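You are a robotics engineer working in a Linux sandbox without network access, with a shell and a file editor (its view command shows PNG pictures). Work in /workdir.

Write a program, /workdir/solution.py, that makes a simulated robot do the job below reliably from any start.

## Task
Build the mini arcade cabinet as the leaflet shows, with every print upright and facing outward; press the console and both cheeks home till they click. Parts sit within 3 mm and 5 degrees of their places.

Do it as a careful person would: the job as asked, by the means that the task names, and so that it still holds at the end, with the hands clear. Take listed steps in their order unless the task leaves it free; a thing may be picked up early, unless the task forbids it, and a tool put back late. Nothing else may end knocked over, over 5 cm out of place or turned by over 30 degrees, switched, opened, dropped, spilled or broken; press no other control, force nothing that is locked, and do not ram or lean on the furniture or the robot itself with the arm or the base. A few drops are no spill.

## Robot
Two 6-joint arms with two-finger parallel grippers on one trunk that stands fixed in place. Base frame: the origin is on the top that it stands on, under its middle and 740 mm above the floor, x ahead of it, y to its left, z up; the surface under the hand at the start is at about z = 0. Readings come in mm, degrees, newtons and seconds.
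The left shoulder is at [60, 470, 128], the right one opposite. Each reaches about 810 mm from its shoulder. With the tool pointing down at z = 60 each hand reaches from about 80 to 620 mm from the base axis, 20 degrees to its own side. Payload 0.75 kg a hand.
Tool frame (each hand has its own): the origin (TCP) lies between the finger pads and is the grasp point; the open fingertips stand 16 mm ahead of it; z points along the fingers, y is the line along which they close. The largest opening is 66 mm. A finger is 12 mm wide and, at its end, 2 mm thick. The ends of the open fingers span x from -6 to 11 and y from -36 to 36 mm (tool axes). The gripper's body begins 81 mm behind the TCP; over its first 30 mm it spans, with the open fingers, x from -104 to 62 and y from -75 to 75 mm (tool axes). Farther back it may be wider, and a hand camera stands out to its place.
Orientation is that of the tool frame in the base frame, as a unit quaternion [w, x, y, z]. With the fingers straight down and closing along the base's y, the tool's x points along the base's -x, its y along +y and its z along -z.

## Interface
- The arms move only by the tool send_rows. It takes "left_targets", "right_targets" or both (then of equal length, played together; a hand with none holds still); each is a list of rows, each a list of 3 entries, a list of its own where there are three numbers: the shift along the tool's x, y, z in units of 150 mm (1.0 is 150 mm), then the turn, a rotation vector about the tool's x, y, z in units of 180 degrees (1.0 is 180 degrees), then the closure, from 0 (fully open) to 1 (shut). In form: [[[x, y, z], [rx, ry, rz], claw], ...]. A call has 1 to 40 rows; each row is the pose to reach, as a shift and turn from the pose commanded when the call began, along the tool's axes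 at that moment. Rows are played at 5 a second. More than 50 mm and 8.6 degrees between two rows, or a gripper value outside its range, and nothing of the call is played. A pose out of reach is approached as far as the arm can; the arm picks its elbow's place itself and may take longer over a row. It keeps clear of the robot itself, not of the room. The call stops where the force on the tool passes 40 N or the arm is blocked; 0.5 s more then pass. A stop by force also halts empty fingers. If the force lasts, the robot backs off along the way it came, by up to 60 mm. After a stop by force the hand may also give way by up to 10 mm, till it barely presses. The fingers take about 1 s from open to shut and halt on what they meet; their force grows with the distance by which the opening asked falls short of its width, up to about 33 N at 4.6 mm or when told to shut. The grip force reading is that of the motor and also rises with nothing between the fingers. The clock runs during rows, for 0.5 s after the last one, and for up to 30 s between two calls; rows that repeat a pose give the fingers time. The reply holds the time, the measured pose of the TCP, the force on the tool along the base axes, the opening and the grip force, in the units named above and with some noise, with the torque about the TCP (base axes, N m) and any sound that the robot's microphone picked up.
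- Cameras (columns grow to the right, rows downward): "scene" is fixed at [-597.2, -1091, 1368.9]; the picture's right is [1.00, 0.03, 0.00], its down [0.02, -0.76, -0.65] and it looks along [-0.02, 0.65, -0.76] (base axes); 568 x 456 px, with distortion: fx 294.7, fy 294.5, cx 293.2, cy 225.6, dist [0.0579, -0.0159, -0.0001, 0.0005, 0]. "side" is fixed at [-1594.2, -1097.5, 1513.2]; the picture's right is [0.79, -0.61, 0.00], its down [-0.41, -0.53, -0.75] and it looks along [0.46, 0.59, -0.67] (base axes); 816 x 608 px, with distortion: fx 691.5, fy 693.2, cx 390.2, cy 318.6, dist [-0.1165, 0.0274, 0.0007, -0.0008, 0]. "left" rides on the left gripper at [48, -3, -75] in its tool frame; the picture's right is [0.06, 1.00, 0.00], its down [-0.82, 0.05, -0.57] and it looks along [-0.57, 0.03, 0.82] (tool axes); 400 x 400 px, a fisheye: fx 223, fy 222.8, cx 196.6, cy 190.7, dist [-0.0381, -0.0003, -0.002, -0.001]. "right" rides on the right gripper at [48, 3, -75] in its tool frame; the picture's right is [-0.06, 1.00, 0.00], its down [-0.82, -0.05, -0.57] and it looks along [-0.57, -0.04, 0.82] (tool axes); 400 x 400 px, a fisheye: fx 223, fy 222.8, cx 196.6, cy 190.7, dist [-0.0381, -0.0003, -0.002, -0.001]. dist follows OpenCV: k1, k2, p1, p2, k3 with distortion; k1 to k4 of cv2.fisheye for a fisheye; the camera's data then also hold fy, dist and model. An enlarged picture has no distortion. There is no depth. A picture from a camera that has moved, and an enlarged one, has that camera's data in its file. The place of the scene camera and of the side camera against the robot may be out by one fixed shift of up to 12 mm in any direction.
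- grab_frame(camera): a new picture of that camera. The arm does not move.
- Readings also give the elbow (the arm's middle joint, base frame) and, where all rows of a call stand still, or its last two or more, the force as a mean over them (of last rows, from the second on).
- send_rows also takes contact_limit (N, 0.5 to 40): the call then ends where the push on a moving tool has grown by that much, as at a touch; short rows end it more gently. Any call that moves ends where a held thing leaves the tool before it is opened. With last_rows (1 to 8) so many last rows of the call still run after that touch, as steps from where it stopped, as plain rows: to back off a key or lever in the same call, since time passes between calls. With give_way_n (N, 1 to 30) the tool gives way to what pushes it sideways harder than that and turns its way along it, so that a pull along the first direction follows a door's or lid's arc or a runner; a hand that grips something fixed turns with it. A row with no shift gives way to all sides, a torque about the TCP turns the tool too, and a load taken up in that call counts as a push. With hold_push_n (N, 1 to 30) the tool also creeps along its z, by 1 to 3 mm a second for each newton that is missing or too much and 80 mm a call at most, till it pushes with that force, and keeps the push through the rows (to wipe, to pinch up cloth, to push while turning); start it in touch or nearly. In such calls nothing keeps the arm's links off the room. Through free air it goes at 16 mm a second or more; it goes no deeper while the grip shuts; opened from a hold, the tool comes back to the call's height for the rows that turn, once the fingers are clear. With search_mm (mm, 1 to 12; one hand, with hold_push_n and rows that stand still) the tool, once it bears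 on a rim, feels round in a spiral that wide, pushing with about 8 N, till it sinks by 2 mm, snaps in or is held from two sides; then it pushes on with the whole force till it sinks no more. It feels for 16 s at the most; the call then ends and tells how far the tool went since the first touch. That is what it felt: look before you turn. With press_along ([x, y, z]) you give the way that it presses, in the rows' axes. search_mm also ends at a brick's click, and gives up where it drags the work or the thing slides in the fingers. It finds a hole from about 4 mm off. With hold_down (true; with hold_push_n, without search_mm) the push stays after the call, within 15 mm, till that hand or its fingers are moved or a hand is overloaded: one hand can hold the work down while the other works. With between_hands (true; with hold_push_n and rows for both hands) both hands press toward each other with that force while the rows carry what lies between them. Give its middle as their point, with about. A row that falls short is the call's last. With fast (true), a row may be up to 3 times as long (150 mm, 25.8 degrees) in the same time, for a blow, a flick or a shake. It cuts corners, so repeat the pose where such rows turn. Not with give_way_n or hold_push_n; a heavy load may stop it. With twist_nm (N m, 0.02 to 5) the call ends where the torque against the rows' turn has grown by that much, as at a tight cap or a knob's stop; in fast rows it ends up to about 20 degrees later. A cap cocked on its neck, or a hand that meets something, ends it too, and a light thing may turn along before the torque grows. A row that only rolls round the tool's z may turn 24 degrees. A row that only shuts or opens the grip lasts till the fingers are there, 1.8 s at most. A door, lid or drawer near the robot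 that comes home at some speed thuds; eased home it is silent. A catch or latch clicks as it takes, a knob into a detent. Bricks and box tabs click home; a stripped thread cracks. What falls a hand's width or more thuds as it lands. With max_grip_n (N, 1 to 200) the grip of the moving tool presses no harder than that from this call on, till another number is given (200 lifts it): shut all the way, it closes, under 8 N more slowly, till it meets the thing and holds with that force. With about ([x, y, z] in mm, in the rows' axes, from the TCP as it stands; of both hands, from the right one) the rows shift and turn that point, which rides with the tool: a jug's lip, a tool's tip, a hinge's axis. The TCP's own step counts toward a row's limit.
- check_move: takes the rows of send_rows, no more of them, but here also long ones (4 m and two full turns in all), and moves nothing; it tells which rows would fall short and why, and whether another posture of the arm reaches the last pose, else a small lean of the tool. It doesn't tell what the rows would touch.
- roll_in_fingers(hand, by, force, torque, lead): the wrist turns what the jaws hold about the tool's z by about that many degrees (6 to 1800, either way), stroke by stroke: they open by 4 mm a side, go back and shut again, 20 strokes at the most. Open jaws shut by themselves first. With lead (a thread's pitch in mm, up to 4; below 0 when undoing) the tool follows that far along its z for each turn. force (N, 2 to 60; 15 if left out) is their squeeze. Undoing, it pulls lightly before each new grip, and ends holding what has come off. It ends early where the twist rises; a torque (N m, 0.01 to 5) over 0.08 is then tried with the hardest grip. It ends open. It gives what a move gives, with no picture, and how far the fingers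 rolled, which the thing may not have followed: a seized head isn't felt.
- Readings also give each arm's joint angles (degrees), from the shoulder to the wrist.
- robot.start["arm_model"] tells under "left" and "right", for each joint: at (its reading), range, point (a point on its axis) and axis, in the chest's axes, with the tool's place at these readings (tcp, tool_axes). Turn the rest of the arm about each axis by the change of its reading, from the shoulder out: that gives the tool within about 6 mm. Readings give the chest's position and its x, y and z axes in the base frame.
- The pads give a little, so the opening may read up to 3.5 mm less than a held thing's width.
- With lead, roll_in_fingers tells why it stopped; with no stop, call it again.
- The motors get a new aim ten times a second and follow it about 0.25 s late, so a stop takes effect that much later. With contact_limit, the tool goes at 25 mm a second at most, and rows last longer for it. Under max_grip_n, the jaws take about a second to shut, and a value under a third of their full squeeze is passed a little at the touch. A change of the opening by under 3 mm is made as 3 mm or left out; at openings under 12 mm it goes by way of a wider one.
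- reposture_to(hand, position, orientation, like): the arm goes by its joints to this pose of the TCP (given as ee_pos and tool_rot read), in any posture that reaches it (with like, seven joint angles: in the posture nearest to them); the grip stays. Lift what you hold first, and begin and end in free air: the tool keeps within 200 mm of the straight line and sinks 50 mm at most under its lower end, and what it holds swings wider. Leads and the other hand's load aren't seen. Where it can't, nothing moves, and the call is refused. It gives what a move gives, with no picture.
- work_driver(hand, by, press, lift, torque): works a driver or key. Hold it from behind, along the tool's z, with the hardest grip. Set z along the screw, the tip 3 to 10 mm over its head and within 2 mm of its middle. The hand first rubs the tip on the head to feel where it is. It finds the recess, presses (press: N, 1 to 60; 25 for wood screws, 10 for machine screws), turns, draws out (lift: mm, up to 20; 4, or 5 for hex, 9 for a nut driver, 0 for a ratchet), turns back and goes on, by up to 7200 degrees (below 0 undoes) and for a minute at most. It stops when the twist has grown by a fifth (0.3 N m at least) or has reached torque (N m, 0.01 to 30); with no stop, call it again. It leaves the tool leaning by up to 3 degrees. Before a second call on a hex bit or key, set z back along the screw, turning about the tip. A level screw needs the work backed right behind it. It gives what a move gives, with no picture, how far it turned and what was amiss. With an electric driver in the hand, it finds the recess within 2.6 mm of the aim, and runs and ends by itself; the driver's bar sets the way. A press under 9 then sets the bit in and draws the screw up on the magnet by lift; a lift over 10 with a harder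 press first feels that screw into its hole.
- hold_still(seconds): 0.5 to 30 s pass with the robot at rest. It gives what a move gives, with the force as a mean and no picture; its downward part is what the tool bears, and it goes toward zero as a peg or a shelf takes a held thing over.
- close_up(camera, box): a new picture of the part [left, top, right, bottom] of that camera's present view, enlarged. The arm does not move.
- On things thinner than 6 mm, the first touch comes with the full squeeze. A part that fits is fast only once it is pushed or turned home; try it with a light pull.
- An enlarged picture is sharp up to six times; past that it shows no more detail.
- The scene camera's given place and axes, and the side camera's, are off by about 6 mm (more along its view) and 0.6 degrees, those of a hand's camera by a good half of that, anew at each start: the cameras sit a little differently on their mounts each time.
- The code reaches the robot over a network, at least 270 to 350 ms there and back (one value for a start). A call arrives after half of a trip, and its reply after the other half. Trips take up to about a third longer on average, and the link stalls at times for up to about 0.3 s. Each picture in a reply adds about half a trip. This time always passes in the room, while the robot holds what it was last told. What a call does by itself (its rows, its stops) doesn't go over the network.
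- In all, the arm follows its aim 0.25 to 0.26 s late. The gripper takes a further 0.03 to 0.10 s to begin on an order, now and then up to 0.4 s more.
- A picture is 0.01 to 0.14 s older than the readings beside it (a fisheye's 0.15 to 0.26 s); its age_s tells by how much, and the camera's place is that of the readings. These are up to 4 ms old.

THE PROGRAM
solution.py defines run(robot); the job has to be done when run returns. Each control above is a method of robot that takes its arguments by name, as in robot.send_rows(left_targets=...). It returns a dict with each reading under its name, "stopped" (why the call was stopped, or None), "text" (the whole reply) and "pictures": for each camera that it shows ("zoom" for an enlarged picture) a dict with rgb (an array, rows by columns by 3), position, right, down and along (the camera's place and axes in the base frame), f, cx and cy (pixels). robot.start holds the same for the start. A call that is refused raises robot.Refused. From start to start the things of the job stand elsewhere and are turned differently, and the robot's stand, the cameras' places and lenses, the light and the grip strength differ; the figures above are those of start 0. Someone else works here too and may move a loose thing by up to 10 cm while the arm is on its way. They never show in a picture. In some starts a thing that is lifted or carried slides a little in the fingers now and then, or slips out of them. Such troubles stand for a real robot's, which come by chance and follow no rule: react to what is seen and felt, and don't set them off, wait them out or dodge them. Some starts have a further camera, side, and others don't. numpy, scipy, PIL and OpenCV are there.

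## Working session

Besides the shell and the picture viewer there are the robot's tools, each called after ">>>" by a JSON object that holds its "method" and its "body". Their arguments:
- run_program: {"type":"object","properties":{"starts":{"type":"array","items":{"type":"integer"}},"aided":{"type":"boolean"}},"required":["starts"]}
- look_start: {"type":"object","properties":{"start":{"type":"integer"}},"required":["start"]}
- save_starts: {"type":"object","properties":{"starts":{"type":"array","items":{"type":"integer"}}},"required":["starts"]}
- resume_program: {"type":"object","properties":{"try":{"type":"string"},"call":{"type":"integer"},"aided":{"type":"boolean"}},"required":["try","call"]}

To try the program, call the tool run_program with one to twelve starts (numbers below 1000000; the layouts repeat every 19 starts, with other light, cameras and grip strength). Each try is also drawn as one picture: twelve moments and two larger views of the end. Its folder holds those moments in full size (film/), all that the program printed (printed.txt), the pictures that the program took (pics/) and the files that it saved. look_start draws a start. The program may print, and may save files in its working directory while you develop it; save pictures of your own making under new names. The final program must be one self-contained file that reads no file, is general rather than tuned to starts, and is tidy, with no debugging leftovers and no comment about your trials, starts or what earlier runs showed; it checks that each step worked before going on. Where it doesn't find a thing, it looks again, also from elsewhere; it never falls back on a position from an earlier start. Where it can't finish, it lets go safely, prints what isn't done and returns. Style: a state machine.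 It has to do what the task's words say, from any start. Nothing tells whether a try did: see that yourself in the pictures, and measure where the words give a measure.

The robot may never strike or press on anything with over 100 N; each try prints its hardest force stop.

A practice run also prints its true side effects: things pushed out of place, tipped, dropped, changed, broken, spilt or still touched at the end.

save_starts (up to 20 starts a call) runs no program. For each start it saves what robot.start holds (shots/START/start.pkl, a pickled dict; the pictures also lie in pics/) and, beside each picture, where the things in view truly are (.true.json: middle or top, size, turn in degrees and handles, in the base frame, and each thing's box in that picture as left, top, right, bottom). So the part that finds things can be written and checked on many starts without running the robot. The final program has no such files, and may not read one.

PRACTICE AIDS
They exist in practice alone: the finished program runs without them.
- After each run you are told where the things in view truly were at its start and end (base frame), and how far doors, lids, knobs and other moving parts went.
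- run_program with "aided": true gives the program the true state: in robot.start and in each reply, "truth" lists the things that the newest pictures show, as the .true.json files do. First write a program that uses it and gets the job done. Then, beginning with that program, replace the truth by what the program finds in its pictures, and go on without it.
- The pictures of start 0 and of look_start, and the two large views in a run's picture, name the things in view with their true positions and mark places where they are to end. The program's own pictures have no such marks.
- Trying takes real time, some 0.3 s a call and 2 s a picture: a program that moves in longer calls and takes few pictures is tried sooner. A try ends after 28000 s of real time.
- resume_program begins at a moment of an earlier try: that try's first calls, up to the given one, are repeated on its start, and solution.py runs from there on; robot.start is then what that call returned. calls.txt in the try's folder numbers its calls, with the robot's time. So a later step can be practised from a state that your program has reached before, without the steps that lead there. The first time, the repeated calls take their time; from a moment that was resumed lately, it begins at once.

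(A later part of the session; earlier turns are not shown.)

```bash
cd /workdir && cat build.sh && wc -l src/* && cat src/a_geometry.py src/b_shapes.py
```

```text
#!/bin/sh
# dev build: ./build.sh ; final build: ./build.sh final
cd /workdir
if [ "$1" = final ]; then cat src/*.py | grep -v '^ *\(LOG\|RECORD\)(' > solution.py; else cat src/*.py dev/post.py > solution.py; fi
python -c "compile(open('solution.py').read(),'s','exec')"
   99 src/a_geometry.py
  225 src/b_shapes.py
  313 src/c_vision.py
  216 src/d_estimate.py
  209 src/e_arms.py
  334 src/f_bench.py
  482 src/g_job.py
 1878 total
import re
from collections import namedtuple
from contextlib import suppress
from dataclasses import dataclass

import cv2
import numpy as np
from scipy.linalg import block_diag
from scipy.spatial import ConvexHull
from scipy.spatial.distance import cdist
from scipy.spatial.transform import Rotation

# --------------------------------------------------------------------------
# Geometry. Lengths are in mm, angles in degrees, poses are 4 x 4 matrices.
# --------------------------------------------------------------------------

RAD = np.pi / 180
UP = np.array([0.0, 0.0, 1.0])


def unit(v):
    v = np.asarray(v, float)
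    return v / (np.linalg.norm(v, axis=-1, keepdims=True) + 1e-12)


def turn(vector):
    """The rotation matrix of a rotation vector."""
    return cv2.Rodrigues(np.asarray(vector, float) * RAD)[0]


def turn_vector(matrix):
    return Rotation.from_matrix(matrix).as_rotvec(degrees=True)


def pose(rotation=None, place=(0, 0, 0)):
    out = np.eye(4)
    if rotation is not None:
        out[:3, :3] = rotation
    out[:3, 3] = place
    return out


def shift(x=0.0, y=0.0, z=0.0):
    return pose(None, (x, y, z))


def flat_pose(x, y, z, yaw):
    return pose(turn([0, 0, yaw]), (x, y, z))


def inverse(frame):
    return pose(frame[:3, :3].T, -frame[:3, :3].T @ frame[:3, 3])


def carry(frame, points):
    return np.asarray(points, float) @ frame[:3, :3].T + frame[:3, 3]


def twist_pose(twist):
    """The pose of a twist: a shift followed by a rotation vector."""
    return pose(turn(twist[3:6]), twist[:3])


def pose_twist(frame):
    return np.r_[frame[:3, 3], turn_vector(frame[:3, :3])]


def adjoint(frame):
    """Turns a small twist of a frame into the same motion as a twist of its parent."""
    rotation, place = frame[:3, :3], frame[:3, 3]
    out = np.zeros((6, 6))
    out[:3, :3] = out[3:, 3:] = rotation
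    out[:3, 3:] = np.cross(place, rotation.T).T * RAD
    return out


def yaw_of(frame):
    return np.arctan2(frame[1, 0], frame[0, 0]) / RAD


def tilt_of(frame):
    return np.arccos(np.clip(frame[2, 2], -1, 1)) / RAD


def wrap(angle):
    return (angle + 180) % 360 - 180


def apart(a, b):
    """The distance and the angle between two poses."""
    twist = pose_twist(inverse(a) @ b)
    return np.linalg.norm(twist[:3]), np.linalg.norm(twist[3:])


def between(a, b, share):
    spin = turn_vector(b[:3, :3] @ a[:3, :3].T)
    return pose(turn(spin * share) @ a[:3, :3], a[:3, 3] + share * (b[:3, 3] - a[:3, 3]))


# --------------------------------------------------------------------------
# Shapes of the parts: unions of coloured convex solids. A part's frame lies
# under its middle; x points to the cabinet's right, y to its back, z up.
# --------------------------------------------------------------------------

SOOT, STEEL, BLACK, GREY = (45, 45, 45), (55, 55, 55), (68, 68, 70), (135, 133, 137)
SILVER, TABLE, WHITE, PAPER = (150, 150, 153), (172, 176, 182), (330, 330, 320), (380, 380, 370)
OCHRE, YELLOW, LEMON = (150, 130, 55), (270, 215, 35), (330, 270, 35)
BLUE, RED, LETTERING = (70, 145, 230), (215, 45, 45), (np.nan,) * 3
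INK = 0.04

Solid = namedtuple("Solid", "corners colour outlined", defaults=[True])


class Shape:
    """Knows its outline points and where rays meet it."""

    def __init__(self, solids, spacing=2.0):
        self.solids, self.cells = solids, []
        points, ways = [], []
        for solid in solids:
            hull = ConvexHull(solid.corners)
            self.cells.append((self._faces(hull), np.array(solid.colour, float)))
            for a, b in self._creases(hull) if solid.outlined else []:
                count = max(1, int(np.linalg.norm(b - a) / spacing))
                points += [a + (b - a) * (k + 0.5) / count for k in range(count)]
                ways += [unit(b - a)] * count
        hull = ConvexHull(np.vstack([solid.corners for solid in solids]))
        self.corners, self.hull = hull.points[hull.vertices], self._faces(hull)
        low, high = hull.min_bound, hull.max_bound
        self.middle, self.half = (low + high) / 2, (high - low) / 2
        ticks = [np.linspace(a, b, int((b - a) / 25) + 2) for a, b in zip(low, high)]
        self.lattice = np.stack(np.meshgrid(*ticks), -1).reshape(-1, 3)
        self.bounds = np.c_[np.r_[np.eye(3), -np.eye(3)], np.r_[-high, low]]
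        self.points, self.ways = self._outline(np.reshape(points, (-1, 3)), np.reshape(ways, (-1, 3)))

    def joined(self, other, place):
        """This shape with another one fixed to it."""
        return Shape(self.solids + [solid._replace(corners=carry(place, solid.corners)) for solid in other.solids])

    @staticmethod
    def _faces(hull):
        return hull.equations[np.unique(hull.equations.round(5) + 0.0, axis=0, return_index=True)[1]]

    @staticmethod
    def _creases(hull):
        for face, neighbours in enumerate(hull.neighbors):
            for k, other in enumerate(neighbours):
                if face < other and hull.equations[face, :3] @ hull.equations[other, :3] < 0.98:
                    a, b = hull.points[np.delete(hull.simplices[face], k)]
                    if np.linalg.norm(b - a) > 1:
                        yield a, b

    def _outline(self, points, ways):
        """Drops doubles, buried points and those on a seam within one plain face."""
        _, first = np.unique(((points + 0.013) * 4).round(), axis=0, return_index=True)
        points, ways = points[np.sort(first)], ways[np.sort(first)]
        u = unit(np.cross(ways, [0.53, 0.31, 0.79]))
        v = np.cross(ways, u)
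        angles = np.arange(16) * np.pi / 8
        ring = points[:, None] + 0.015 * (u[:, None] * np.cos(angles)[:, None] + v[:, None] * np.sin(angles)[:, None])
        paint = np.zeros(ring.shape[:2])
        for planes, colour in self.cells:
            paint[(ring @ planes[:, :3].T + planes[:, 3] < 0).all(2)] = colour.sum()
        filled = (paint > 0).sum(1)
        seam = (filled == 8) & (paint.sum(1) == 8 * paint.max(1, initial=0))
        keep = (filled < 16) & ~seam
        return points[keep], ways[keep]

    @staticmethod
    def _enter(planes, origin, rays):
        slope = planes[:, :3] @ rays.T
        slope[slope == 0] = 1e-12
        reach = -(planes[:, :3] @ origin + planes[:, 3])[:, None] / slope
        entries = np.where(slope < 0, reach, -np.inf)
        near, far = entries.max(0), np.where(slope > 0, reach, np.inf).min(0)
        return (near < far) & (far > 0), near, entries

    def distance(self, frame, points):
        """About how far each point lies outside the shape's hull; negative inside."""
        points = carry(inverse(frame), points)
        outside = np.linalg.norm(np.maximum(abs(points - self.middle) - self.half, 0), axis=-1)
        beyond = (points @ self.hull[:, :3].T + self.hull[:, 3]).max(-1)
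        return np.where(outside > 0, np.maximum(outside, beyond), beyond)

    def cast(self, frame, rays, depth, colours, up):
        """Enters into depth and colours where this shape is the nearest thing on a camera's rays."""
        origin, rays, up = inverse(frame)[:3, 3], rays @ frame[:3, :3], up @ frame[:3, :3]
        chosen = np.flatnonzero(self._enter(self.bounds, origin, rays)[0])
        rays = rays[chosen]
        for planes, colour in self.cells if len(chosen) else []:
            hit, near, entries = self._enter(planes, origin, rays)
            hit &= (near < depth[chosen]) & (near > 0)
            depth[chosen[hit]] = near[hit]
            facing = (planes[:, :3] @ up)[entries[:, hit].argmax(0)]
            colours[chosen[hit]] = colour * np.interp(facing, [-1, 0, 1], [0.35, 0.5, 1])[:, None]


def box(xs, ys, zs, colour, outlined=True):
    """A block. Each extent is a pair of bounds, or a half width."""
    xs, ys, zs = ((-extent, extent) if np.isscalar(extent) else extent for extent in (xs, ys, zs))
    return Solid([(x, y, z) for x in xs for y in ys for z in zs], colour, outlined)


def circle(centre, radius, count):
    angles = np.arange(count) * 2 * np.pi / count
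    return centre + radius * np.c_[np.sin(angles), np.cos(angles)]


def well(centre, half, wall, zs, colour, lead=0.0, outlined=True):
    """Four walls round an opening whose mouth is widened by a lead-in."""
    foot, top = zs
    section = [(0, foot), (0, top - 2 * lead), (lead, top), (wall, top), (wall, foot)]
    signs = np.array([(-1, -1), (1, -1), (1, 1), (-1, 1), (-1, -1)])
    return [Solid([(*(centre + sign * np.add(half, out)), z) for sign in signs[k:k + 2] for out, z in section],
                  colour, outlined) for k in range(4)]


def plinth_shape():
    base, deck = 9.62, 19.7
    solids = [box(65.55, 61.6, (0, base), BLACK), box(38.5, 55.8, (base, deck), BLACK),
              box(18, (3.5, 10), (deck, deck + INK), OCHRE, outlined=False),
              *well((0, 24), (26.54, 8.54), 2.27, (deck, 26.95), BLACK, lead=0.9)]
    for side in (-1, 1):
        peg = [(x, y, z) for radius, z in ((3.8, deck), (3.8, 26.4), (2.85, 30))
               for x, y in circle((24 * side, -20), radius, 12)]
        solids += [Solid(peg, BLACK), *well((45 * side, 0), (3.42, 36.43), 2.93, (base, 20.05), BLACK, lead=1.18)]
    return Shape(solids)


def battery_shape():
    return Shape([box(26, 8.05, (0, 34), BLUE)], 1.2)


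def console_shape():
    def knob(centre, profile, count=8):
        """Rings of (radius, height) on the sloping top."""
        return [(x, y, 46.5 + y / 4 + height) for radius, height in profile for x, y in circle(centre, radius, count)]

    section = [(-22, 0), (22, 0), (22, 52), (-22, 41)]
    halves = [Solid([(x, y, z) for x in (0, end) for y, z in section], colour)
              for end, colour in ((-41, YELLOW), (41, BLACK))]
    badge = Solid(knob((-21, 0), [(8.9, -1), (8.9, INK)], 6), BLACK)
    label = box((-32, -8), (-22 - INK, -21), (21.3, 30.6), WHITE)
    stick = knob((-21, -3), [(2, -0.3), (4.8, 10.6), (4.8, 14.6), (2, 17)])
    buttons = [knob((x, y), [(3.4, 0), (2, 2)]) for x in (10, 20.5, 31) for y in (-6, 6)]
    return Shape([*halves, badge, label] + [Solid(one, RED, outlined=False) for one in (stick, *buttons)], 1.5)


def cheek_shape(side):
    """The left (-1) cheek is yellow, the right (1) one black. The frame lies under the middle of the tab."""
    colour, badge = (BLACK, YELLOW) if side > 0 else (YELLOW, BLACK)

    def slab(outline, outward=(-3, 3), colour=colour):
        return Solid([(side * x, y, z) for x in outward for y, z in outline], colour)

    solids = [slab([(-36, 0), (36, 0), (36, 10.3), (-36, 10.3)]),
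              slab([(-50, 10.3), (46, 10.3), (46, 68), (-8, 68), (-50, 56)]),
              slab([(-8, 68), (46, 68), (46, 126), (2, 126)]),
              slab([(2, 126), (46, 126), (46, 150), (-6, 150), (-6, 136)])]
    for groove, foot in ((9, 61), (40, 10.3)):
        rail = [(2.35, foot), (5.35, foot), (5.35, 146), (2.35, 146)]
        mouth = [(2.35, 146), (5.35, 146), (5.4, 150), (3.9, 150)]
        solids += [slab([(groove + way * y, z) for y, z in piece], (-7, -3))
                   for way in (-1, 1) for piece in (rail, mouth)]
    return Shape([*solids, slab(circle((20.2, 71.7), 24.8, 6), (2, 3 + INK), badge)])


def service_shape():
    back = (1, 2 + INK)
    vents = [box(24.35, back, (z, z + 2.3), BLACK) for z in 78.65 + 5.94 * np.arange(7)]
    return Shape([box(41.5, 2, (0, 138), WHITE), box(22.4, back, (37.2, 58.4), LEMON), *vents])


def screen_shape():
    return Shape([box(41.5, 2, (0, 88), SILVER), box(35, (-2 - INK, -1), (6.1, 63.9), SOOT)], 1.5)


def roof_shape():
    top, skirt = box(51.1, 29.25, (9, 22.85), BLACK), well((0, 0), (49.3, 27.3), 2, (0, 9), BLACK)
    label = box(48.2, (-29.3 - INK, -28.3), (1.6, 20.4), WHITE)
    words = box(44, (-29.3 - 2 * INK, -28.3), (3, 19), LETTERING, outlined=False)
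    return Shape([top, label, words, *skirt], 1.5)


def board():
    return [box(85, 110.1, (0, 5), GREY), *well((0, 0), (82.55, 107.65), 2.45, (5, 9), GREY)]


def tray_shape():
    return Shape(board() + well((0, 4.1), (27, 9.1), 2.1, (5, 11.2), GREY), 4)


def rack_shape():
    solids = board()
    for side in (-1, 1):
        solids += well((42 * side, 45), (3.6, 37.2), 2.35, (5, 15), GREY)
        solids += well((0, 22 * side - 50), (42.1, 2.9), 2.35, (5, 19), GREY)
    return Shape(solids, 4)


def leaflet_shape():
    section = ((-96, 1), (-94, 0), (40, 264), (38, 265))
    return Shape([Solid([(x, y, z) for x in (-210, 210) for y, z in section], PAPER)], 8)


def finger_shape(side):
    """A finger of the shut gripper, in the tool's frame. It leans inward, so that its tip touches first."""
    def rim(x, z, thickness):
        inner = 0.1024 * (16 - z)
        return [(x, side * inner, z), (x, side * (inner + thickness), z)]

    tip = rim(-1.47, 16, 1.4) + rim(8.58, 16, 1.4)
    waist = rim(-20.11, -34.7, 19) + rim(18.66, -34.7, 18.72)
    root = rim(-29, -50.5, 20) + rim(-26, -60, 19) + rim(25, -42, 20) + rim(28, -50, 20) + rim(23, -59, 19)
    return Shape([Solid(tip + waist, STEEL), Solid(waist + root, STEEL, outlined=False),
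                  box((-24, 18), (7 * side, 26 * side), (-81, -58), STEEL, outlined=False)], 1.0)


def hand_shape():
    """The gripper's body with its camera, roughly: it only hides things."""
    return Shape([box(22, 72, (-110, -81), STEEL), box(35, 35, (-230, -100), STEEL),
                  box((-104, -35), 24, (-150, -88), STEEL), box((36, 62), 13, (-105, -88), STEEL)], 50)
```

```bash
cd /workdir && cat src/c_vision.py src/d_estimate.py
```

```text
# --------------------------------------------------------------------------
# Fitting shapes to the edges in a picture.
# --------------------------------------------------------------------------


class Picture:
    """A picture with its lens. Points are given in the camera's frame."""

    def __init__(self, data):
        self.rgb = np.asarray(data["rgb"], np.float32)
        self.smooth = cv2.GaussianBlur(self.rgb, (0, 0), 0.6)
        self.size = np.array(self.rgb.shape[1::-1])
        self.focal = np.array([data["f"], data.get("fy", data["f"])])
        self.centre = np.array([data["cx"], data["cy"]])
        self.fisheye = np.asarray(data["dist"]) if data.get("model") == "fisheye" else None
        u, _, vt = np.linalg.svd(np.array([data["right"], data["down"], data["along"]], float).T)
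        self.stated = pose(u @ vt, data["position"])

    def project(self, points):
        if self.fisheye is None:
            return self.centre + self.focal * points[..., :2] / np.maximum(points[..., 2:], 1e-3)
        radius = np.linalg.norm(points[..., :2], axis=-1, keepdims=True) + 1e-9
        angle = np.minimum(np.arctan2(radius, points[..., 2:]), 1.5)
        return self.centre + self.focal * self._bend(angle) * points[..., :2] / radius

    def _bend(self, angle):
        return angle * np.polyval([*self.fisheye[::-1], 1], angle * angle)

    def rays(self, pixels):
        flat = (pixels - self.centre) / self.focal
        if self.fisheye is None:
            return unit(np.c_[flat, np.ones(len(flat))])
        angles = np.linspace(0, 1.5, 60)
        angle = np.interp(np.linalg.norm(flat, axis=1), self._bend(angles), angles)
        return np.c_[unit(flat) * np.sin(angle)[:, None], np.cos(angle)]

    def shows(self, points, margin=3):
        pixels = self.project(points)
        inside = ((pixels > margin) & (pixels < self.size - 1 - margin)).all(-1)
        return inside & (unit(points)[..., 2] > (0.1 if self.fisheye is None else 0.53))

    def sample(self, pixels):
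        pixels = np.asarray(pixels, np.float32)
        return cv2.remap(self.smooth, pixels[..., 0], pixels[..., 1], cv2.INTER_LINEAR, borderMode=cv2.BORDER_REPLICATE)


def trace(scene, rays, up):
    """Depth and colour along rays into a scene of (shape, pose) pairs; NaN colours where nothing is met."""
    depth, colours = np.full(len(rays), np.inf), np.full((len(rays), 3), np.nan)
    for shape, frame in scene:
        shape.cast(frame, rays, depth, colours, up)
    return depth, colours


def tone(colours):
    return np.log(colours + 14)


class Edges:
    """The visible outline points of one shape and the picture's edges across each of them."""

    STEP = 0.5

    def __init__(self, picture, scene, index, up, most=700):
        shape, frame = scene[index]
        self.picture = picture
        chosen = np.flatnonzero(picture.shows(carry(frame, shape.points)))
        points = carry(frame, shape.points[chosen])
        seen = trace(scene, unit(points), up)[0] > np.linalg.norm(points, axis=1) - 0.4
        chosen = chosen[seen]
        chosen = chosen[np.linspace(0, len(chosen) - 1, min(len(chosen), 2 * most)).astype(int)]
        points, ways = carry(frame, shape.points[chosen]), shape.ways[chosen] @ frame[:3, :3].T
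        pixels = picture.project(points)
        along = unit(picture.project(points + 0.05 * ways) - pixels)
        sideways = np.cross(unit(points), ways)
        clear = np.linalg.norm(sideways, axis=1) > 0.12
        sideways = unit(sideways)
        across = (picture.project(points + 0.05 * sideways) - pixels) / 0.05
        across -= along * (across * along).sum(1, keepdims=True)
        scale = np.linalg.norm(across, axis=1) + 1e-9

        offsets = np.array([-2.4, -0.5, 0.5, 2.4])[:, None, None]
        rays = unit(points + offsets * sideways / scale[:, None]).reshape(-1, 3)
        depth, colours = trace(scene, rays, up)
        depth, tones = np.minimum(depth, 1e4).reshape(4, -1), tone(colours).reshape(4, -1, 3)
        guess = np.where(np.isnan(tones), tone(np.array(TABLE, float)), tones)
        shadow = 0.1 * np.clip((depth[1] - depth[2]) / 5, -1, 1) * (abs(depth[1] - depth[2]) > 3)
        step = guess[2] - guess[1] + shadow[:, None]
        open_side = np.isnan(tones[1:3, :, 0])
        contrast = np.maximum(np.linalg.norm(step, axis=1), 0.4 * (open_side[0] != open_side[1]))
        clutter = np.linalg.norm(guess[0] - guess[1], axis=1) + np.linalg.norm(guess[3] - guess[2], axis=1)
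        keep = np.flatnonzero(clear & (contrast > 0.12) & (clutter < 0.9 * contrast))
        keep = keep[np.linspace(0, len(keep) - 1, min(len(keep), most)).astype(int)]

        self.count = len(keep)
        self.chosen = chosen[keep]
        self.pixels, self.along, self.across, self.scale = pixels[keep], along[keep], unit(across[keep]), scale[keep]
        self.step, self.sides = step[keep], tones[1:3, keep]
        self.weight = np.clip(contrast[keep] / 0.6, 0.25, 1) * np.where(clutter[keep] > 0.2, 0.4, 1)
        normal = sideways[keep] @ frame[:3, :3]
        self.rows = self.scale[:, None] * np.c_[normal, np.cross(shape.points[self.chosen], normal) * RAD]

    def search(self, reach):
        """Lists, for each offset across a point, the nearest matching edge and its strength."""
        half = int(reach / self.STEP) + 1
        offsets = np.arange(-half - 4, half + 5) * self.STEP
        line = self.pixels[:, None] + offsets[:, None] * self.across[:, None]
        profile = sum(self.picture.sample(line + k * self.along[:, None]) for k in (-1.3, 0, 1.3)) / 3
        before, after = tone(profile[:, :-8]), tone(profile[:, 8:])
        wanted = np.broadcast_to(self.step[:, None], before.shape)
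        wanted = np.where(np.isnan(self.sides[0])[:, None], self.sides[1][:, None] - before, wanted)
        wanted = np.where(np.isnan(self.sides[1])[:, None], after - self.sides[0][:, None], wanted)
        size = np.linalg.norm(wanted, axis=2) + 1e-6
        found = after - before
        agreement = (found * wanted).sum(2) / size
        likeness = np.clip(agreement / (np.linalg.norm(found, axis=2) + 1e-6), 0, 1)
        strength = np.clip(agreement / np.clip(0.55 * size, 0.14, 0.8), 0, 1) * np.minimum(1, 1.3 * likeness)
        slope = ((profile[:, 6:-2] - profile[:, 2:-6]) * wanted).sum(2) / size
        left, mid, right = slope[:, :-2], slope[:, 1:-1], slope[:, 2:]
        strength = strength[:, 1:-1]
        highest = cv2.dilate(slope.astype(np.float32), np.ones((1, 9), np.uint8))[:, 1:-1]
        peak = (mid > left) & (mid >= right) & (strength > 0.3) & (mid > 0.7 * highest) & (mid > 2)
        self.offsets = offsets[5:-5]
        place = self.offsets + self.STEP * 0.5 * (left - right) / np.minimum(left - 2 * mid + right, -1e-6)
        columns = np.arange(peak.shape[1])
        last = np.maximum.accumulate(np.where(peak, columns, -9999), 1)
        following = np.minimum.accumulate(np.where(peak, columns, 9999)[:, ::-1], 1)[:, ::-1]
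        nearest = np.clip(np.where(columns - last < following - columns, last, following), 0, len(columns) - 1)
        self.place = np.take_along_axis(np.where(peak, place, 1e3), nearest, 1)
        self.strength = np.take_along_axis(np.where(peak, strength, 0), nearest, 1) * self.weight[:, None]

    def match(self, twists, width):
        """For each twist of the shape: where each point's edge is, and how much it counts."""
        moved = twists @ self.rows.T
        columns = np.clip(((moved - self.offsets[0]) / self.STEP).round().astype(int), 0, len(self.offsets) - 1)
        points = np.arange(self.count)
        place = self.place[points, columns]
        return place, self.strength[points, columns] / (1 + ((place - moved) / width) ** 2) ** 2

    def align(self, mean, spread, reach, rng):
        """The likeliest twist under a Gaussian prior, what the edges tell of it, and the share that match."""
        self.search(reach)
        prior = np.linalg.inv(spread)
        noise = 14 * (0.3 ** 2 + (0.13 * self.scale) ** 2)
        tight = 1.0 + 0.25 * np.median(self.scale)
        twists = np.array([np.zeros(6), mean])

        def merit(width):
            away = twists - mean
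            return self.match(twists, width)[1].sum(1) / self.weight.sum() - 0.004 * (away @ prior * away).sum(1)

        widths = [2 * tight, 1.5 * tight, tight, tight]
        if reach > 5:
            draws = rng.standard_normal((900, 6)) * rng.uniform(0.3, 1.4, (900, 1))
            twists = np.r_[twists, mean + draws @ np.linalg.cholesky(spread).T]
            twists = twists[np.r_[0, np.argsort(-merit(max(reach / 5, 2 * tight)))[:30]]]
            widths = [max(reach / k, 2 * tight) for k in (3, 4, 6, 9)] + widths
        pairs = (self.rows[:, :, None] * self.rows[:, None]).reshape(-1, 36)
        for width in widths:
            place, weight = self.match(twists, width)
            weight = weight / noise * min(1, 2 * tight / width) ** 2
            told = (weight @ pairs).reshape(-1, 6, 6)
            pull = (weight * place) @ self.rows
            twists = np.linalg.solve(told + prior, (pull + prior @ mean)[..., None])[..., 0]
        best = merit(1.5 * tight).argmax()
        share = self.match(twists[best][None], 1.5 * tight)[1].sum() / self.weight.sum()
        return twists[best], told[best], pull[best], share


def stray_share(picture, scene, up):
    """The share of a scene's first shape that shows marks where it should be plain."""
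    shape, frame = scene[0]
    pixels = np.clip(picture.project(carry(frame, shape.corners)), 0, picture.size - 1)
    pixels = np.stack(np.meshgrid(*np.linspace(pixels.min(0), pixels.max(0), 64).T), -1).reshape(-1, 2)
    rays = picture.rays(pixels)
    depth, colours = trace(scene[:1], rays, up)
    own = np.isfinite(colours[:, 0]) & (depth <= trace(scene[1:], rays, up)[0])
    seen, faces = tone(picture.sample(pixels[None])[0])[own], colours[own].sum(1)
    strays = [abs(seen[faces == face] - np.median(seen[faces == face], axis=0)).max(1) > 0.35 for face in set(faces)]
    return np.concatenate(strays).mean() if strays else 1.0


def fit_scene(picture, scene, spread, up, least=0.3):
    """Moves the first shapes of a scene onto the picture's edges.

    spread is the joint covariance of their twists. Returns their poses, the information that the
    picture holds on their twists, and for each the share of its outline that was found.
    """
    rng = np.random.default_rng(0)
    count = len(spread) // 6
    starts, scene = [frame for _, frame in scene[:count]], list(scene)
    unsettled = np.full(count, np.inf)
    for _ in range(5):
        mean = np.concatenate([pose_twist(inverse(scene[k][1]) @ starts[k]) for k in range(count)])
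        left, information, shares = spread.copy(), np.zeros_like(spread), [0.0] * count
        for k in range(count):
            own = slice(6 * k, 6 * k + 6)
            edges = Edges(picture, scene, k, up)
            if edges.count < 12:
                unsettled[k] = 0
                continue
            doubt = np.sqrt(np.percentile((edges.rows @ left[own, own] * edges.rows).sum(1), 90))
            offset = np.percentile(abs(edges.rows @ mean[own]), 90)
            reach = np.clip(min(3 * doubt + offset + 2, 3 + unsettled[k]), 4, 45)
            twist, told, pull, shares[k] = edges.align(mean[own], left[own, own], reach, rng)
            unsettled[k] = np.percentile(abs(edges.rows @ twist), 90)
            if shares[k] < least and unsettled[k] < 6:
                continue
            information[own, own] = told * (shares[k] >= least)
            gain = left[:, own] @ np.linalg.inv(np.eye(6) + told @ left[own, own])
            change = gain @ (pull - told @ mean[own])
            if shares[k] >= least:
                mean, left = mean + change, left - gain @ told @ left[own]
                left = (left + left.T) / 2
            for j in range(count):
                part = slice(6 * j, 6 * j + 6)
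                if j == k or np.isinf(unsettled[j]):
                    move = twist if j == k else mean[part].copy()
                    scene[j] = (scene[j][0], scene[j][1] @ twist_pose(move))
                    mean[part] -= move
        if unsettled.max() < 1.0:
            break
    frames = [scene[k][1] @ twist_pose(mean[6 * k:6 * k + 6]) for k in range(count)]
    return frames, information, shares


# --------------------------------------------------------------------------
# Searching a picture for a thing by its colours.
# --------------------------------------------------------------------------


def tints(colours, table=TABLE):
    """Lightness and hue (from blue to yellow) against the table's, with little left of shading."""
    tones = tone(colours * np.divide(TABLE, table)) - tone(np.array(TABLE))
    hue = np.interp(tones @ [0.5, 0.5, -1], [-0.42, -0.12, 0.2, 0.6], [-1, 0, 0, 1])
    hue *= np.interp(tones.max(-1), [-1.35, -0.95], [0, 1])
    lightness = np.interp(tones.mean(-1), [-0.68, -0.45, -0.2, 0.1], [-0.9, -0.3, -0.2, 0.1])
    return np.stack([lightness - abs(hue) * (lightness + 0.3), hue], -1).astype(np.float32)


def tint_map(picture, camera, others):
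    """A picture's tints, with NaN where other things hide the table."""
    columns, rows = np.meshgrid(*[np.arange(2, size, 4) for size in picture.size])
    rays = picture.rays(np.c_[columns.ravel(), rows.ravel()])
    hidden = np.isfinite(trace(others, rays, camera[2, :3])[0]) | ~picture.shows(rays, 0)
    x, y, _ = carry(camera, rays * camera[2, 3] / np.maximum(-rays @ camera[2, :3], 0.01)[:, None]).T
    colours = picture.smooth[rows.ravel(), columns.ravel()][~hidden & (abs(x - 190) < 200) & (abs(y) < 450)]
    lightness = colours.sum(1)
    table = np.median(colours[lightness >= np.median(lightness)], axis=0) if len(colours) else TABLE
    out = cv2.GaussianBlur(tints(picture.smooth, table), (0, 0), 0.8)
    hidden = cv2.dilate(hidden.reshape(rows.shape).astype(np.uint8), np.ones((3, 3)))
    out[cv2.resize(hidden, tuple(picture.size), interpolation=cv2.INTER_NEAREST) > 0] = np.nan
    return out


def likeness(seen, expected):
    """How much of a pattern of tints each row of samples repeats. NaN samples are hidden."""
    shown = (~np.isnan(seen[..., 0])).astype(np.float32)
    count = shown.sum(-1, keepdims=True) + 1e-6

    def mismatch(lightness, hue, leeway):
        shade = np.clip((lightness * shown).sum(-1, keepdims=True) / count, -leeway, leeway)
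        return ((abs(lightness - shade) + abs(hue)) * shown).sum(-1) + 1e-3

    wrong = mismatch(*np.moveaxis(np.nan_to_num(seen - expected), -1, 0), 0.2)
    return (1 - wrong / mismatch(*expected.T, 1)) * np.minimum(shown.mean(-1) / 0.7, 1)


def pattern(group, up, cells):
    """Points on and round a group of (shape, pose) pairs as a camera sees it on the table, with their tints."""
    corners = np.vstack([carry(frame, shape.corners) for shape, frame in group])
    ahead = unit(corners.mean(0))
    flat = corners / (corners @ ahead)[:, None] - ahead
    axes = np.linalg.svd(flat - flat.mean(0), full_matrices=False)[2][:2]
    low, high = (flat @ axes.T).min(0), (flat @ axes.T).max(0)
    ticks = np.linspace(low - 0.14 * (high - low), high + 0.14 * (high - low), cells)
    rays = unit(ahead + np.stack(np.meshgrid(*ticks.T), -1).reshape(-1, 2) @ axes)
    depth, colours = trace(group, rays, up)
    met = np.isfinite(depth)
    near = cv2.dilate(met.reshape(cells, cells).astype(np.uint8), np.ones((3, 3)), iterations=cells // 7).ravel() > 0
    depth[~met], colours[np.isnan(colours[:, 0])] = np.linalg.norm(corners.mean(0)), TABLE
    return (rays * depth[:, None])[near], tints(colours[near])


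def search(picture, camera, group, others, around, reach):
    """Where on the table a group of (shape, pose) pairs may stand: (likeness, pose) pairs, the best first."""
    seen = tint_map(picture, camera, others)

    def best_near(x, y, yaw, span, step, cells):
        place = inverse(camera) @ flat_pose(x, y, 2, yaw)
        points, expected = pattern([(shape, place @ frame) for shape, frame in group], camera[2, :3], cells)
        ticks = np.linspace(-span, span, round(2 * span / step) + 1)
        moves = np.stack(np.meshgrid(ticks, ticks, [0]), -1).reshape(-1, 3)
        slides = picture.project(points.mean(0) + moves @ camera[:3, :3]) - picture.project(points.mean(0))
        pixels = picture.project(points).astype(np.float32) + slides[:, None].astype(np.float32)
        scores = likeness(cv2.remap(seen, pixels, None, cv2.INTER_NEAREST, borderValue=[np.nan] * 2), expected)
        return scores.max(), shift(*moves[scores.argmax()]) @ camera @ place

    step = 4 + 0.1 * group[0][0].half[:2].min()
    tiles = np.arange(-(reach // 80), reach // 80 + 1) * 80
    coarse = [best_near(x, y, yaw, 40, step, 14) for x in around[0] + tiles for y in around[1] + tiles
              if -50 < x < 430 and picture.shows(carry(inverse(camera), (x, y, 0)), -20) for yaw in range(0, 360, 18)]
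    found = []
    for _, place in sorted(coarse, key=lambda entry: -entry[0])[:80]:
        if len(found) < 8 and all(max(apart(place, other)) > 30 for _, other in found):
            for span in (1.5, 0.6):
                finer = [best_near(*place[:2, 3], yaw_of(place) + 3 * span * more, span * step, span * step / 3, 21)
                         for more in range(-2, 3)]
                score, place = max(finer, key=lambda entry: entry[0])
            found.append((score, place))
    return sorted(found, key=lambda entry: -entry[0])


# --------------------------------------------------------------------------
# The arms' kinematics.
# --------------------------------------------------------------------------

UPPER_ARM, FOREARM, HAND_LENGTH = 305.9, 300.0, 199.8
JOINT_AXES = (2, 1, 1, 2, 1, 2)
LINK_LENGTHS = (0, UPPER_ARM, FOREARM, 0, 0, HAND_LENGTH)
JOINT_RANGES = np.array([(-170, 170), (-30, 79), (21, 150), (-165, 165), (14, 122), (-171, 171)])


def link_frames(shoulder, joints):
    """The frame at the end of each link, the tool's last, for one posture or many."""
    joints = np.asarray(joints, float) * RAD
    frames = [shift(*shoulder)]
    for k, (axis, length) in enumerate(zip(JOINT_AXES, LINK_LENGTHS)):
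        a, b = (axis + 1) % 3, (axis + 2) % 3
        joint = np.tile(np.eye(4), joints.shape[:-1] + (1, 1))
        joint[..., a, a] = joint[..., b, b] = np.cos(joints[..., k])
        joint[..., b, a] = np.sin(joints[..., k])
        joint[..., a, b] = -joint[..., b, a]
        frames.append(frames[-1] @ joint @ shift(z=length))
    return frames[1:]


def solve_joints(shoulder, tool):
    """The elbow-up posture for one tool pose or many. Out of reach, the elbow comes out straight."""
    x, y, z = (tool[..., :3, 3] - HAND_LENGTH * tool[..., :3, 2] - shoulder).T
    elbow = np.arccos(np.clip((x * x + y * y + z * z - UPPER_ARM ** 2 - FOREARM ** 2) / (2 * UPPER_ARM * FOREARM), -1, 1))
    lean = np.arctan2(np.hypot(x, y), z) - np.arctan2(FOREARM * np.sin(elbow), UPPER_ARM + FOREARM * np.cos(elbow))
    joints = np.stack([np.arctan2(y, x), lean, elbow] + [0 * x] * 3, -1) / RAD
    wrist = link_frames(shoulder, joints)[2][..., :3, :3].swapaxes(-1, -2) @ tool[..., :3, :3]
    joints[..., 3] = np.arctan2(wrist[..., 1, 2], wrist[..., 0, 2]) / RAD
    joints[..., 4] = np.arccos(np.clip(wrist[..., 2, 2], -1, 1)) / RAD
    joints[..., 5] = np.arctan2(wrist[..., 2, 1], -wrist[..., 2, 0]) / RAD
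    return joints


def within_range(joints, margin=0.0):
    return ((joints > JOINT_RANGES[:, 0] + margin) & (joints < JOINT_RANGES[:, 1] - margin)).all(-1)


# --------------------------------------------------------------------------
# The estimate: one Kalman filter over a tree of frames. It holds the errors
# of the joints and of the camera mounts together with the parts' poses.
# --------------------------------------------------------------------------


def doubt(across, height, tilt, spin):
    """The covariance of a twist from its standard deviations."""
    return np.diag(np.square([across, across, height, tilt, tilt, spin], dtype=float))


NUDGE, SHOVE = doubt(2, 1, 1.2, 1.5), doubt(6, 6, 3, 4)


class Frame:
    """A pose in a parent frame (the base frame if there is none), with six unknowns in the filter."""

    def __init__(self, estimate, parent, local, spread, shape=None):
        self.estimate, self.shape = estimate, shape
        self.slot = estimate.add(self)
        self.put(parent, local, spread)

    def put(self, parent, local, spread):
        """Forgets what was known of this frame."""
        self.parent, self.local = parent, local
        self.estimate.spread[self.slot] = self.estimate.spread[:, self.slot] = 0
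        self.loosen(spread)

    def loosen(self, spread):
        self.estimate.spread[self.slot, self.slot] += spread

    def unsettle(self, twist):
        """Allows for a move by about this twist."""
        self.loosen(NUDGE + np.outer(twist, twist))

    def fade(self, keep, spread):
        """Lets a passing error decay toward none."""
        self.local = twist_pose(keep * pose_twist(self.local))
        self.estimate.spread[self.slot] *= keep
        self.estimate.spread[:, self.slot] *= keep
        self.loosen((1 - keep ** 2) * spread)

    def place(self):
        return self.parent.place() @ self.local if self.parent else self.local

    def place_in(self, other):
        return inverse(other.place()) @ self.place() if other else self.place()

    def gradient(self):
        """How the unknowns move this frame, as a twist of the base frame."""
        rows = self.parent.gradient() if self.parent else np.zeros((6, len(self.estimate.spread)))
        rows[:, self.slot] = adjoint(self.place())
        return rows

    def gradient_in(self, other):
        """How the unknowns move this frame against another, as a twist of its own."""
        return adjoint(inverse(self.place())) @ (self.gradient() - (other.gradient() if other else 0))

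    def correct(self, change):
        self.local = self.local @ twist_pose(change)


class Thing(Frame):
    """A thing on the table. While it is not found, it lies far below."""

    def __init__(self, estimate, name, shape, faint=False):
        super().__init__(estimate, None, np.eye(4), NUDGE, shape)
        self.name, self.faint = name, faint
        self.forget()

    def forget(self):
        self.put(None, shift(z=-1e4), NUDGE)

    def middle(self):
        return carry(self.place(), self.shape.middle)

    def riders(self):
        return [frame for frame in self.estimate.frames if frame.parent is self]

    def unsettle(self, twist):
        if isinstance(self.parent, Thing):
            self.parent.unsettle(adjoint(self.local) @ twist)
        else:
            super().unsettle(twist)


class Linkage(Frame):
    """The end of an arm. Its unknowns are the offsets of the joints' readings."""

    def __init__(self, estimate, shoulder):
        super().__init__(estimate, shoulder, np.eye(4), np.diag(np.square([0.7, 0.7, 0.7, 2.5, 1.0, 2.5])))
        self.joints, self.offsets = np.zeros(6), np.zeros(6)

    def read(self, joints):
        self.joints = joints
        self.correct(0)

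    def gradient(self):
        rows = self.parent.gradient()
        starts = [np.eye(4)] + link_frames((0, 0, 0), self.joints + self.offsets)
        rows[:, self.slot] = np.transpose([adjoint(self.parent.place() @ start)[:, 3 + axis]
                                           for start, axis in zip(starts, JOINT_AXES)])
        return rows

    def correct(self, change):
        self.offsets = self.offsets + change
        self.local = link_frames((0, 0, 0), self.joints + self.offsets)[-1]


Sighting = namedtuple("Sighting", "pose beyond noise share")
SEEN, SURE = 0.45, 0.58


class Estimate:
    SHAPE_ERROR = doubt(0.12, 0.12, 0.12, 0.08)

    def __init__(self):
        self.frames, self.spread = [], np.zeros((0, 0))

    def add(self, frame):
        self.frames.append(frame)
        self.spread = np.pad(self.spread, (0, 6))
        return slice(len(self.spread) - 6, len(self.spread))

    def scene(self, camera, first=()):
        """All shapes with their poses in a camera's frame, the given ones first."""
        rest = [frame for frame in self.frames if frame.shape and frame not in first]
        return [(frame.shape, inverse(camera) @ frame.place()) for frame in [*first, *rest]]

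    def measure(self, camera, picture, frames, slack=NUDGE):
        """For each frame: its pose in the camera by this picture alone, its covariance and the share of outline found."""
        rows = np.vstack([frame.gradient_in(camera) for frame in frames])
        spread = rows @ self.spread @ rows.T + np.kron(np.eye(len(frames)), slack)
        scene = self.scene(camera.place(), frames)
        poses, information, shares = fit_scene(picture, scene, spread, camera.place()[2, :3])
        moves = np.concatenate([pose_twist(inverse(start) @ end) for (_, start), end in zip(scene, poses)])
        held_back = np.linalg.solve(spread, moves).reshape(-1, 6)
        sightings = {}
        for k, frame in enumerate(frames):
            noise = np.linalg.inv(information[6 * k:6 * k + 6, 6 * k:6 * k + 6] + np.eye(6) / 15 ** 2)
            sightings[frame] = Sighting(poses[k], noise @ held_back[k], noise + self.SHAPE_ERROR, shares[k])
        return sightings

    @staticmethod
    def miss(camera, frame, sighting):
        return pose_twist(inverse(frame.place_in(camera)) @ sighting.pose) + sighting.beyond

    def surprises(self, camera, frame, sighting):
        """Whether a frame is sighted where it can only be if it has moved."""
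        rows, miss = frame.gradient_in(camera), self.miss(camera, frame, sighting)
        return miss @ np.linalg.solve(rows @ self.spread @ rows.T + sighting.noise, miss) > 35

    def absorb(self, camera, sightings):
        """Corrects all unknowns by the sightings."""
        sightings = {frame: sighting for frame, sighting in sightings.items() if sighting.share >= SEEN}
        if not sightings:
            return
        for frame, sighting in sightings.items():
            if self.surprises(camera, frame, sighting):
                LOG("   surprise", getattr(frame, "name", "finger"), self.miss(camera, frame, sighting))
                frame.unsettle(self.miss(camera, frame, sighting))
        noise = block_diag(*[sighting.noise for sighting in sightings.values()])
        applied = np.zeros(len(self.spread))
        for _ in range(3):
            rows = np.vstack([frame.gradient_in(camera) for frame in sightings])
            gain = np.linalg.solve(rows @ self.spread @ rows.T + noise, rows @ self.spread).T
            misses = np.concatenate([self.miss(camera, *entry) for entry in sightings.items()])
            change = gain @ (misses + rows @ applied) - applied
            applied += change
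            for frame in self.frames:
                frame.correct(change[frame.slot])
        self.spread = self.spread - gain @ rows @ self.spread
        self.spread = (self.spread + self.spread.T) / 2
```

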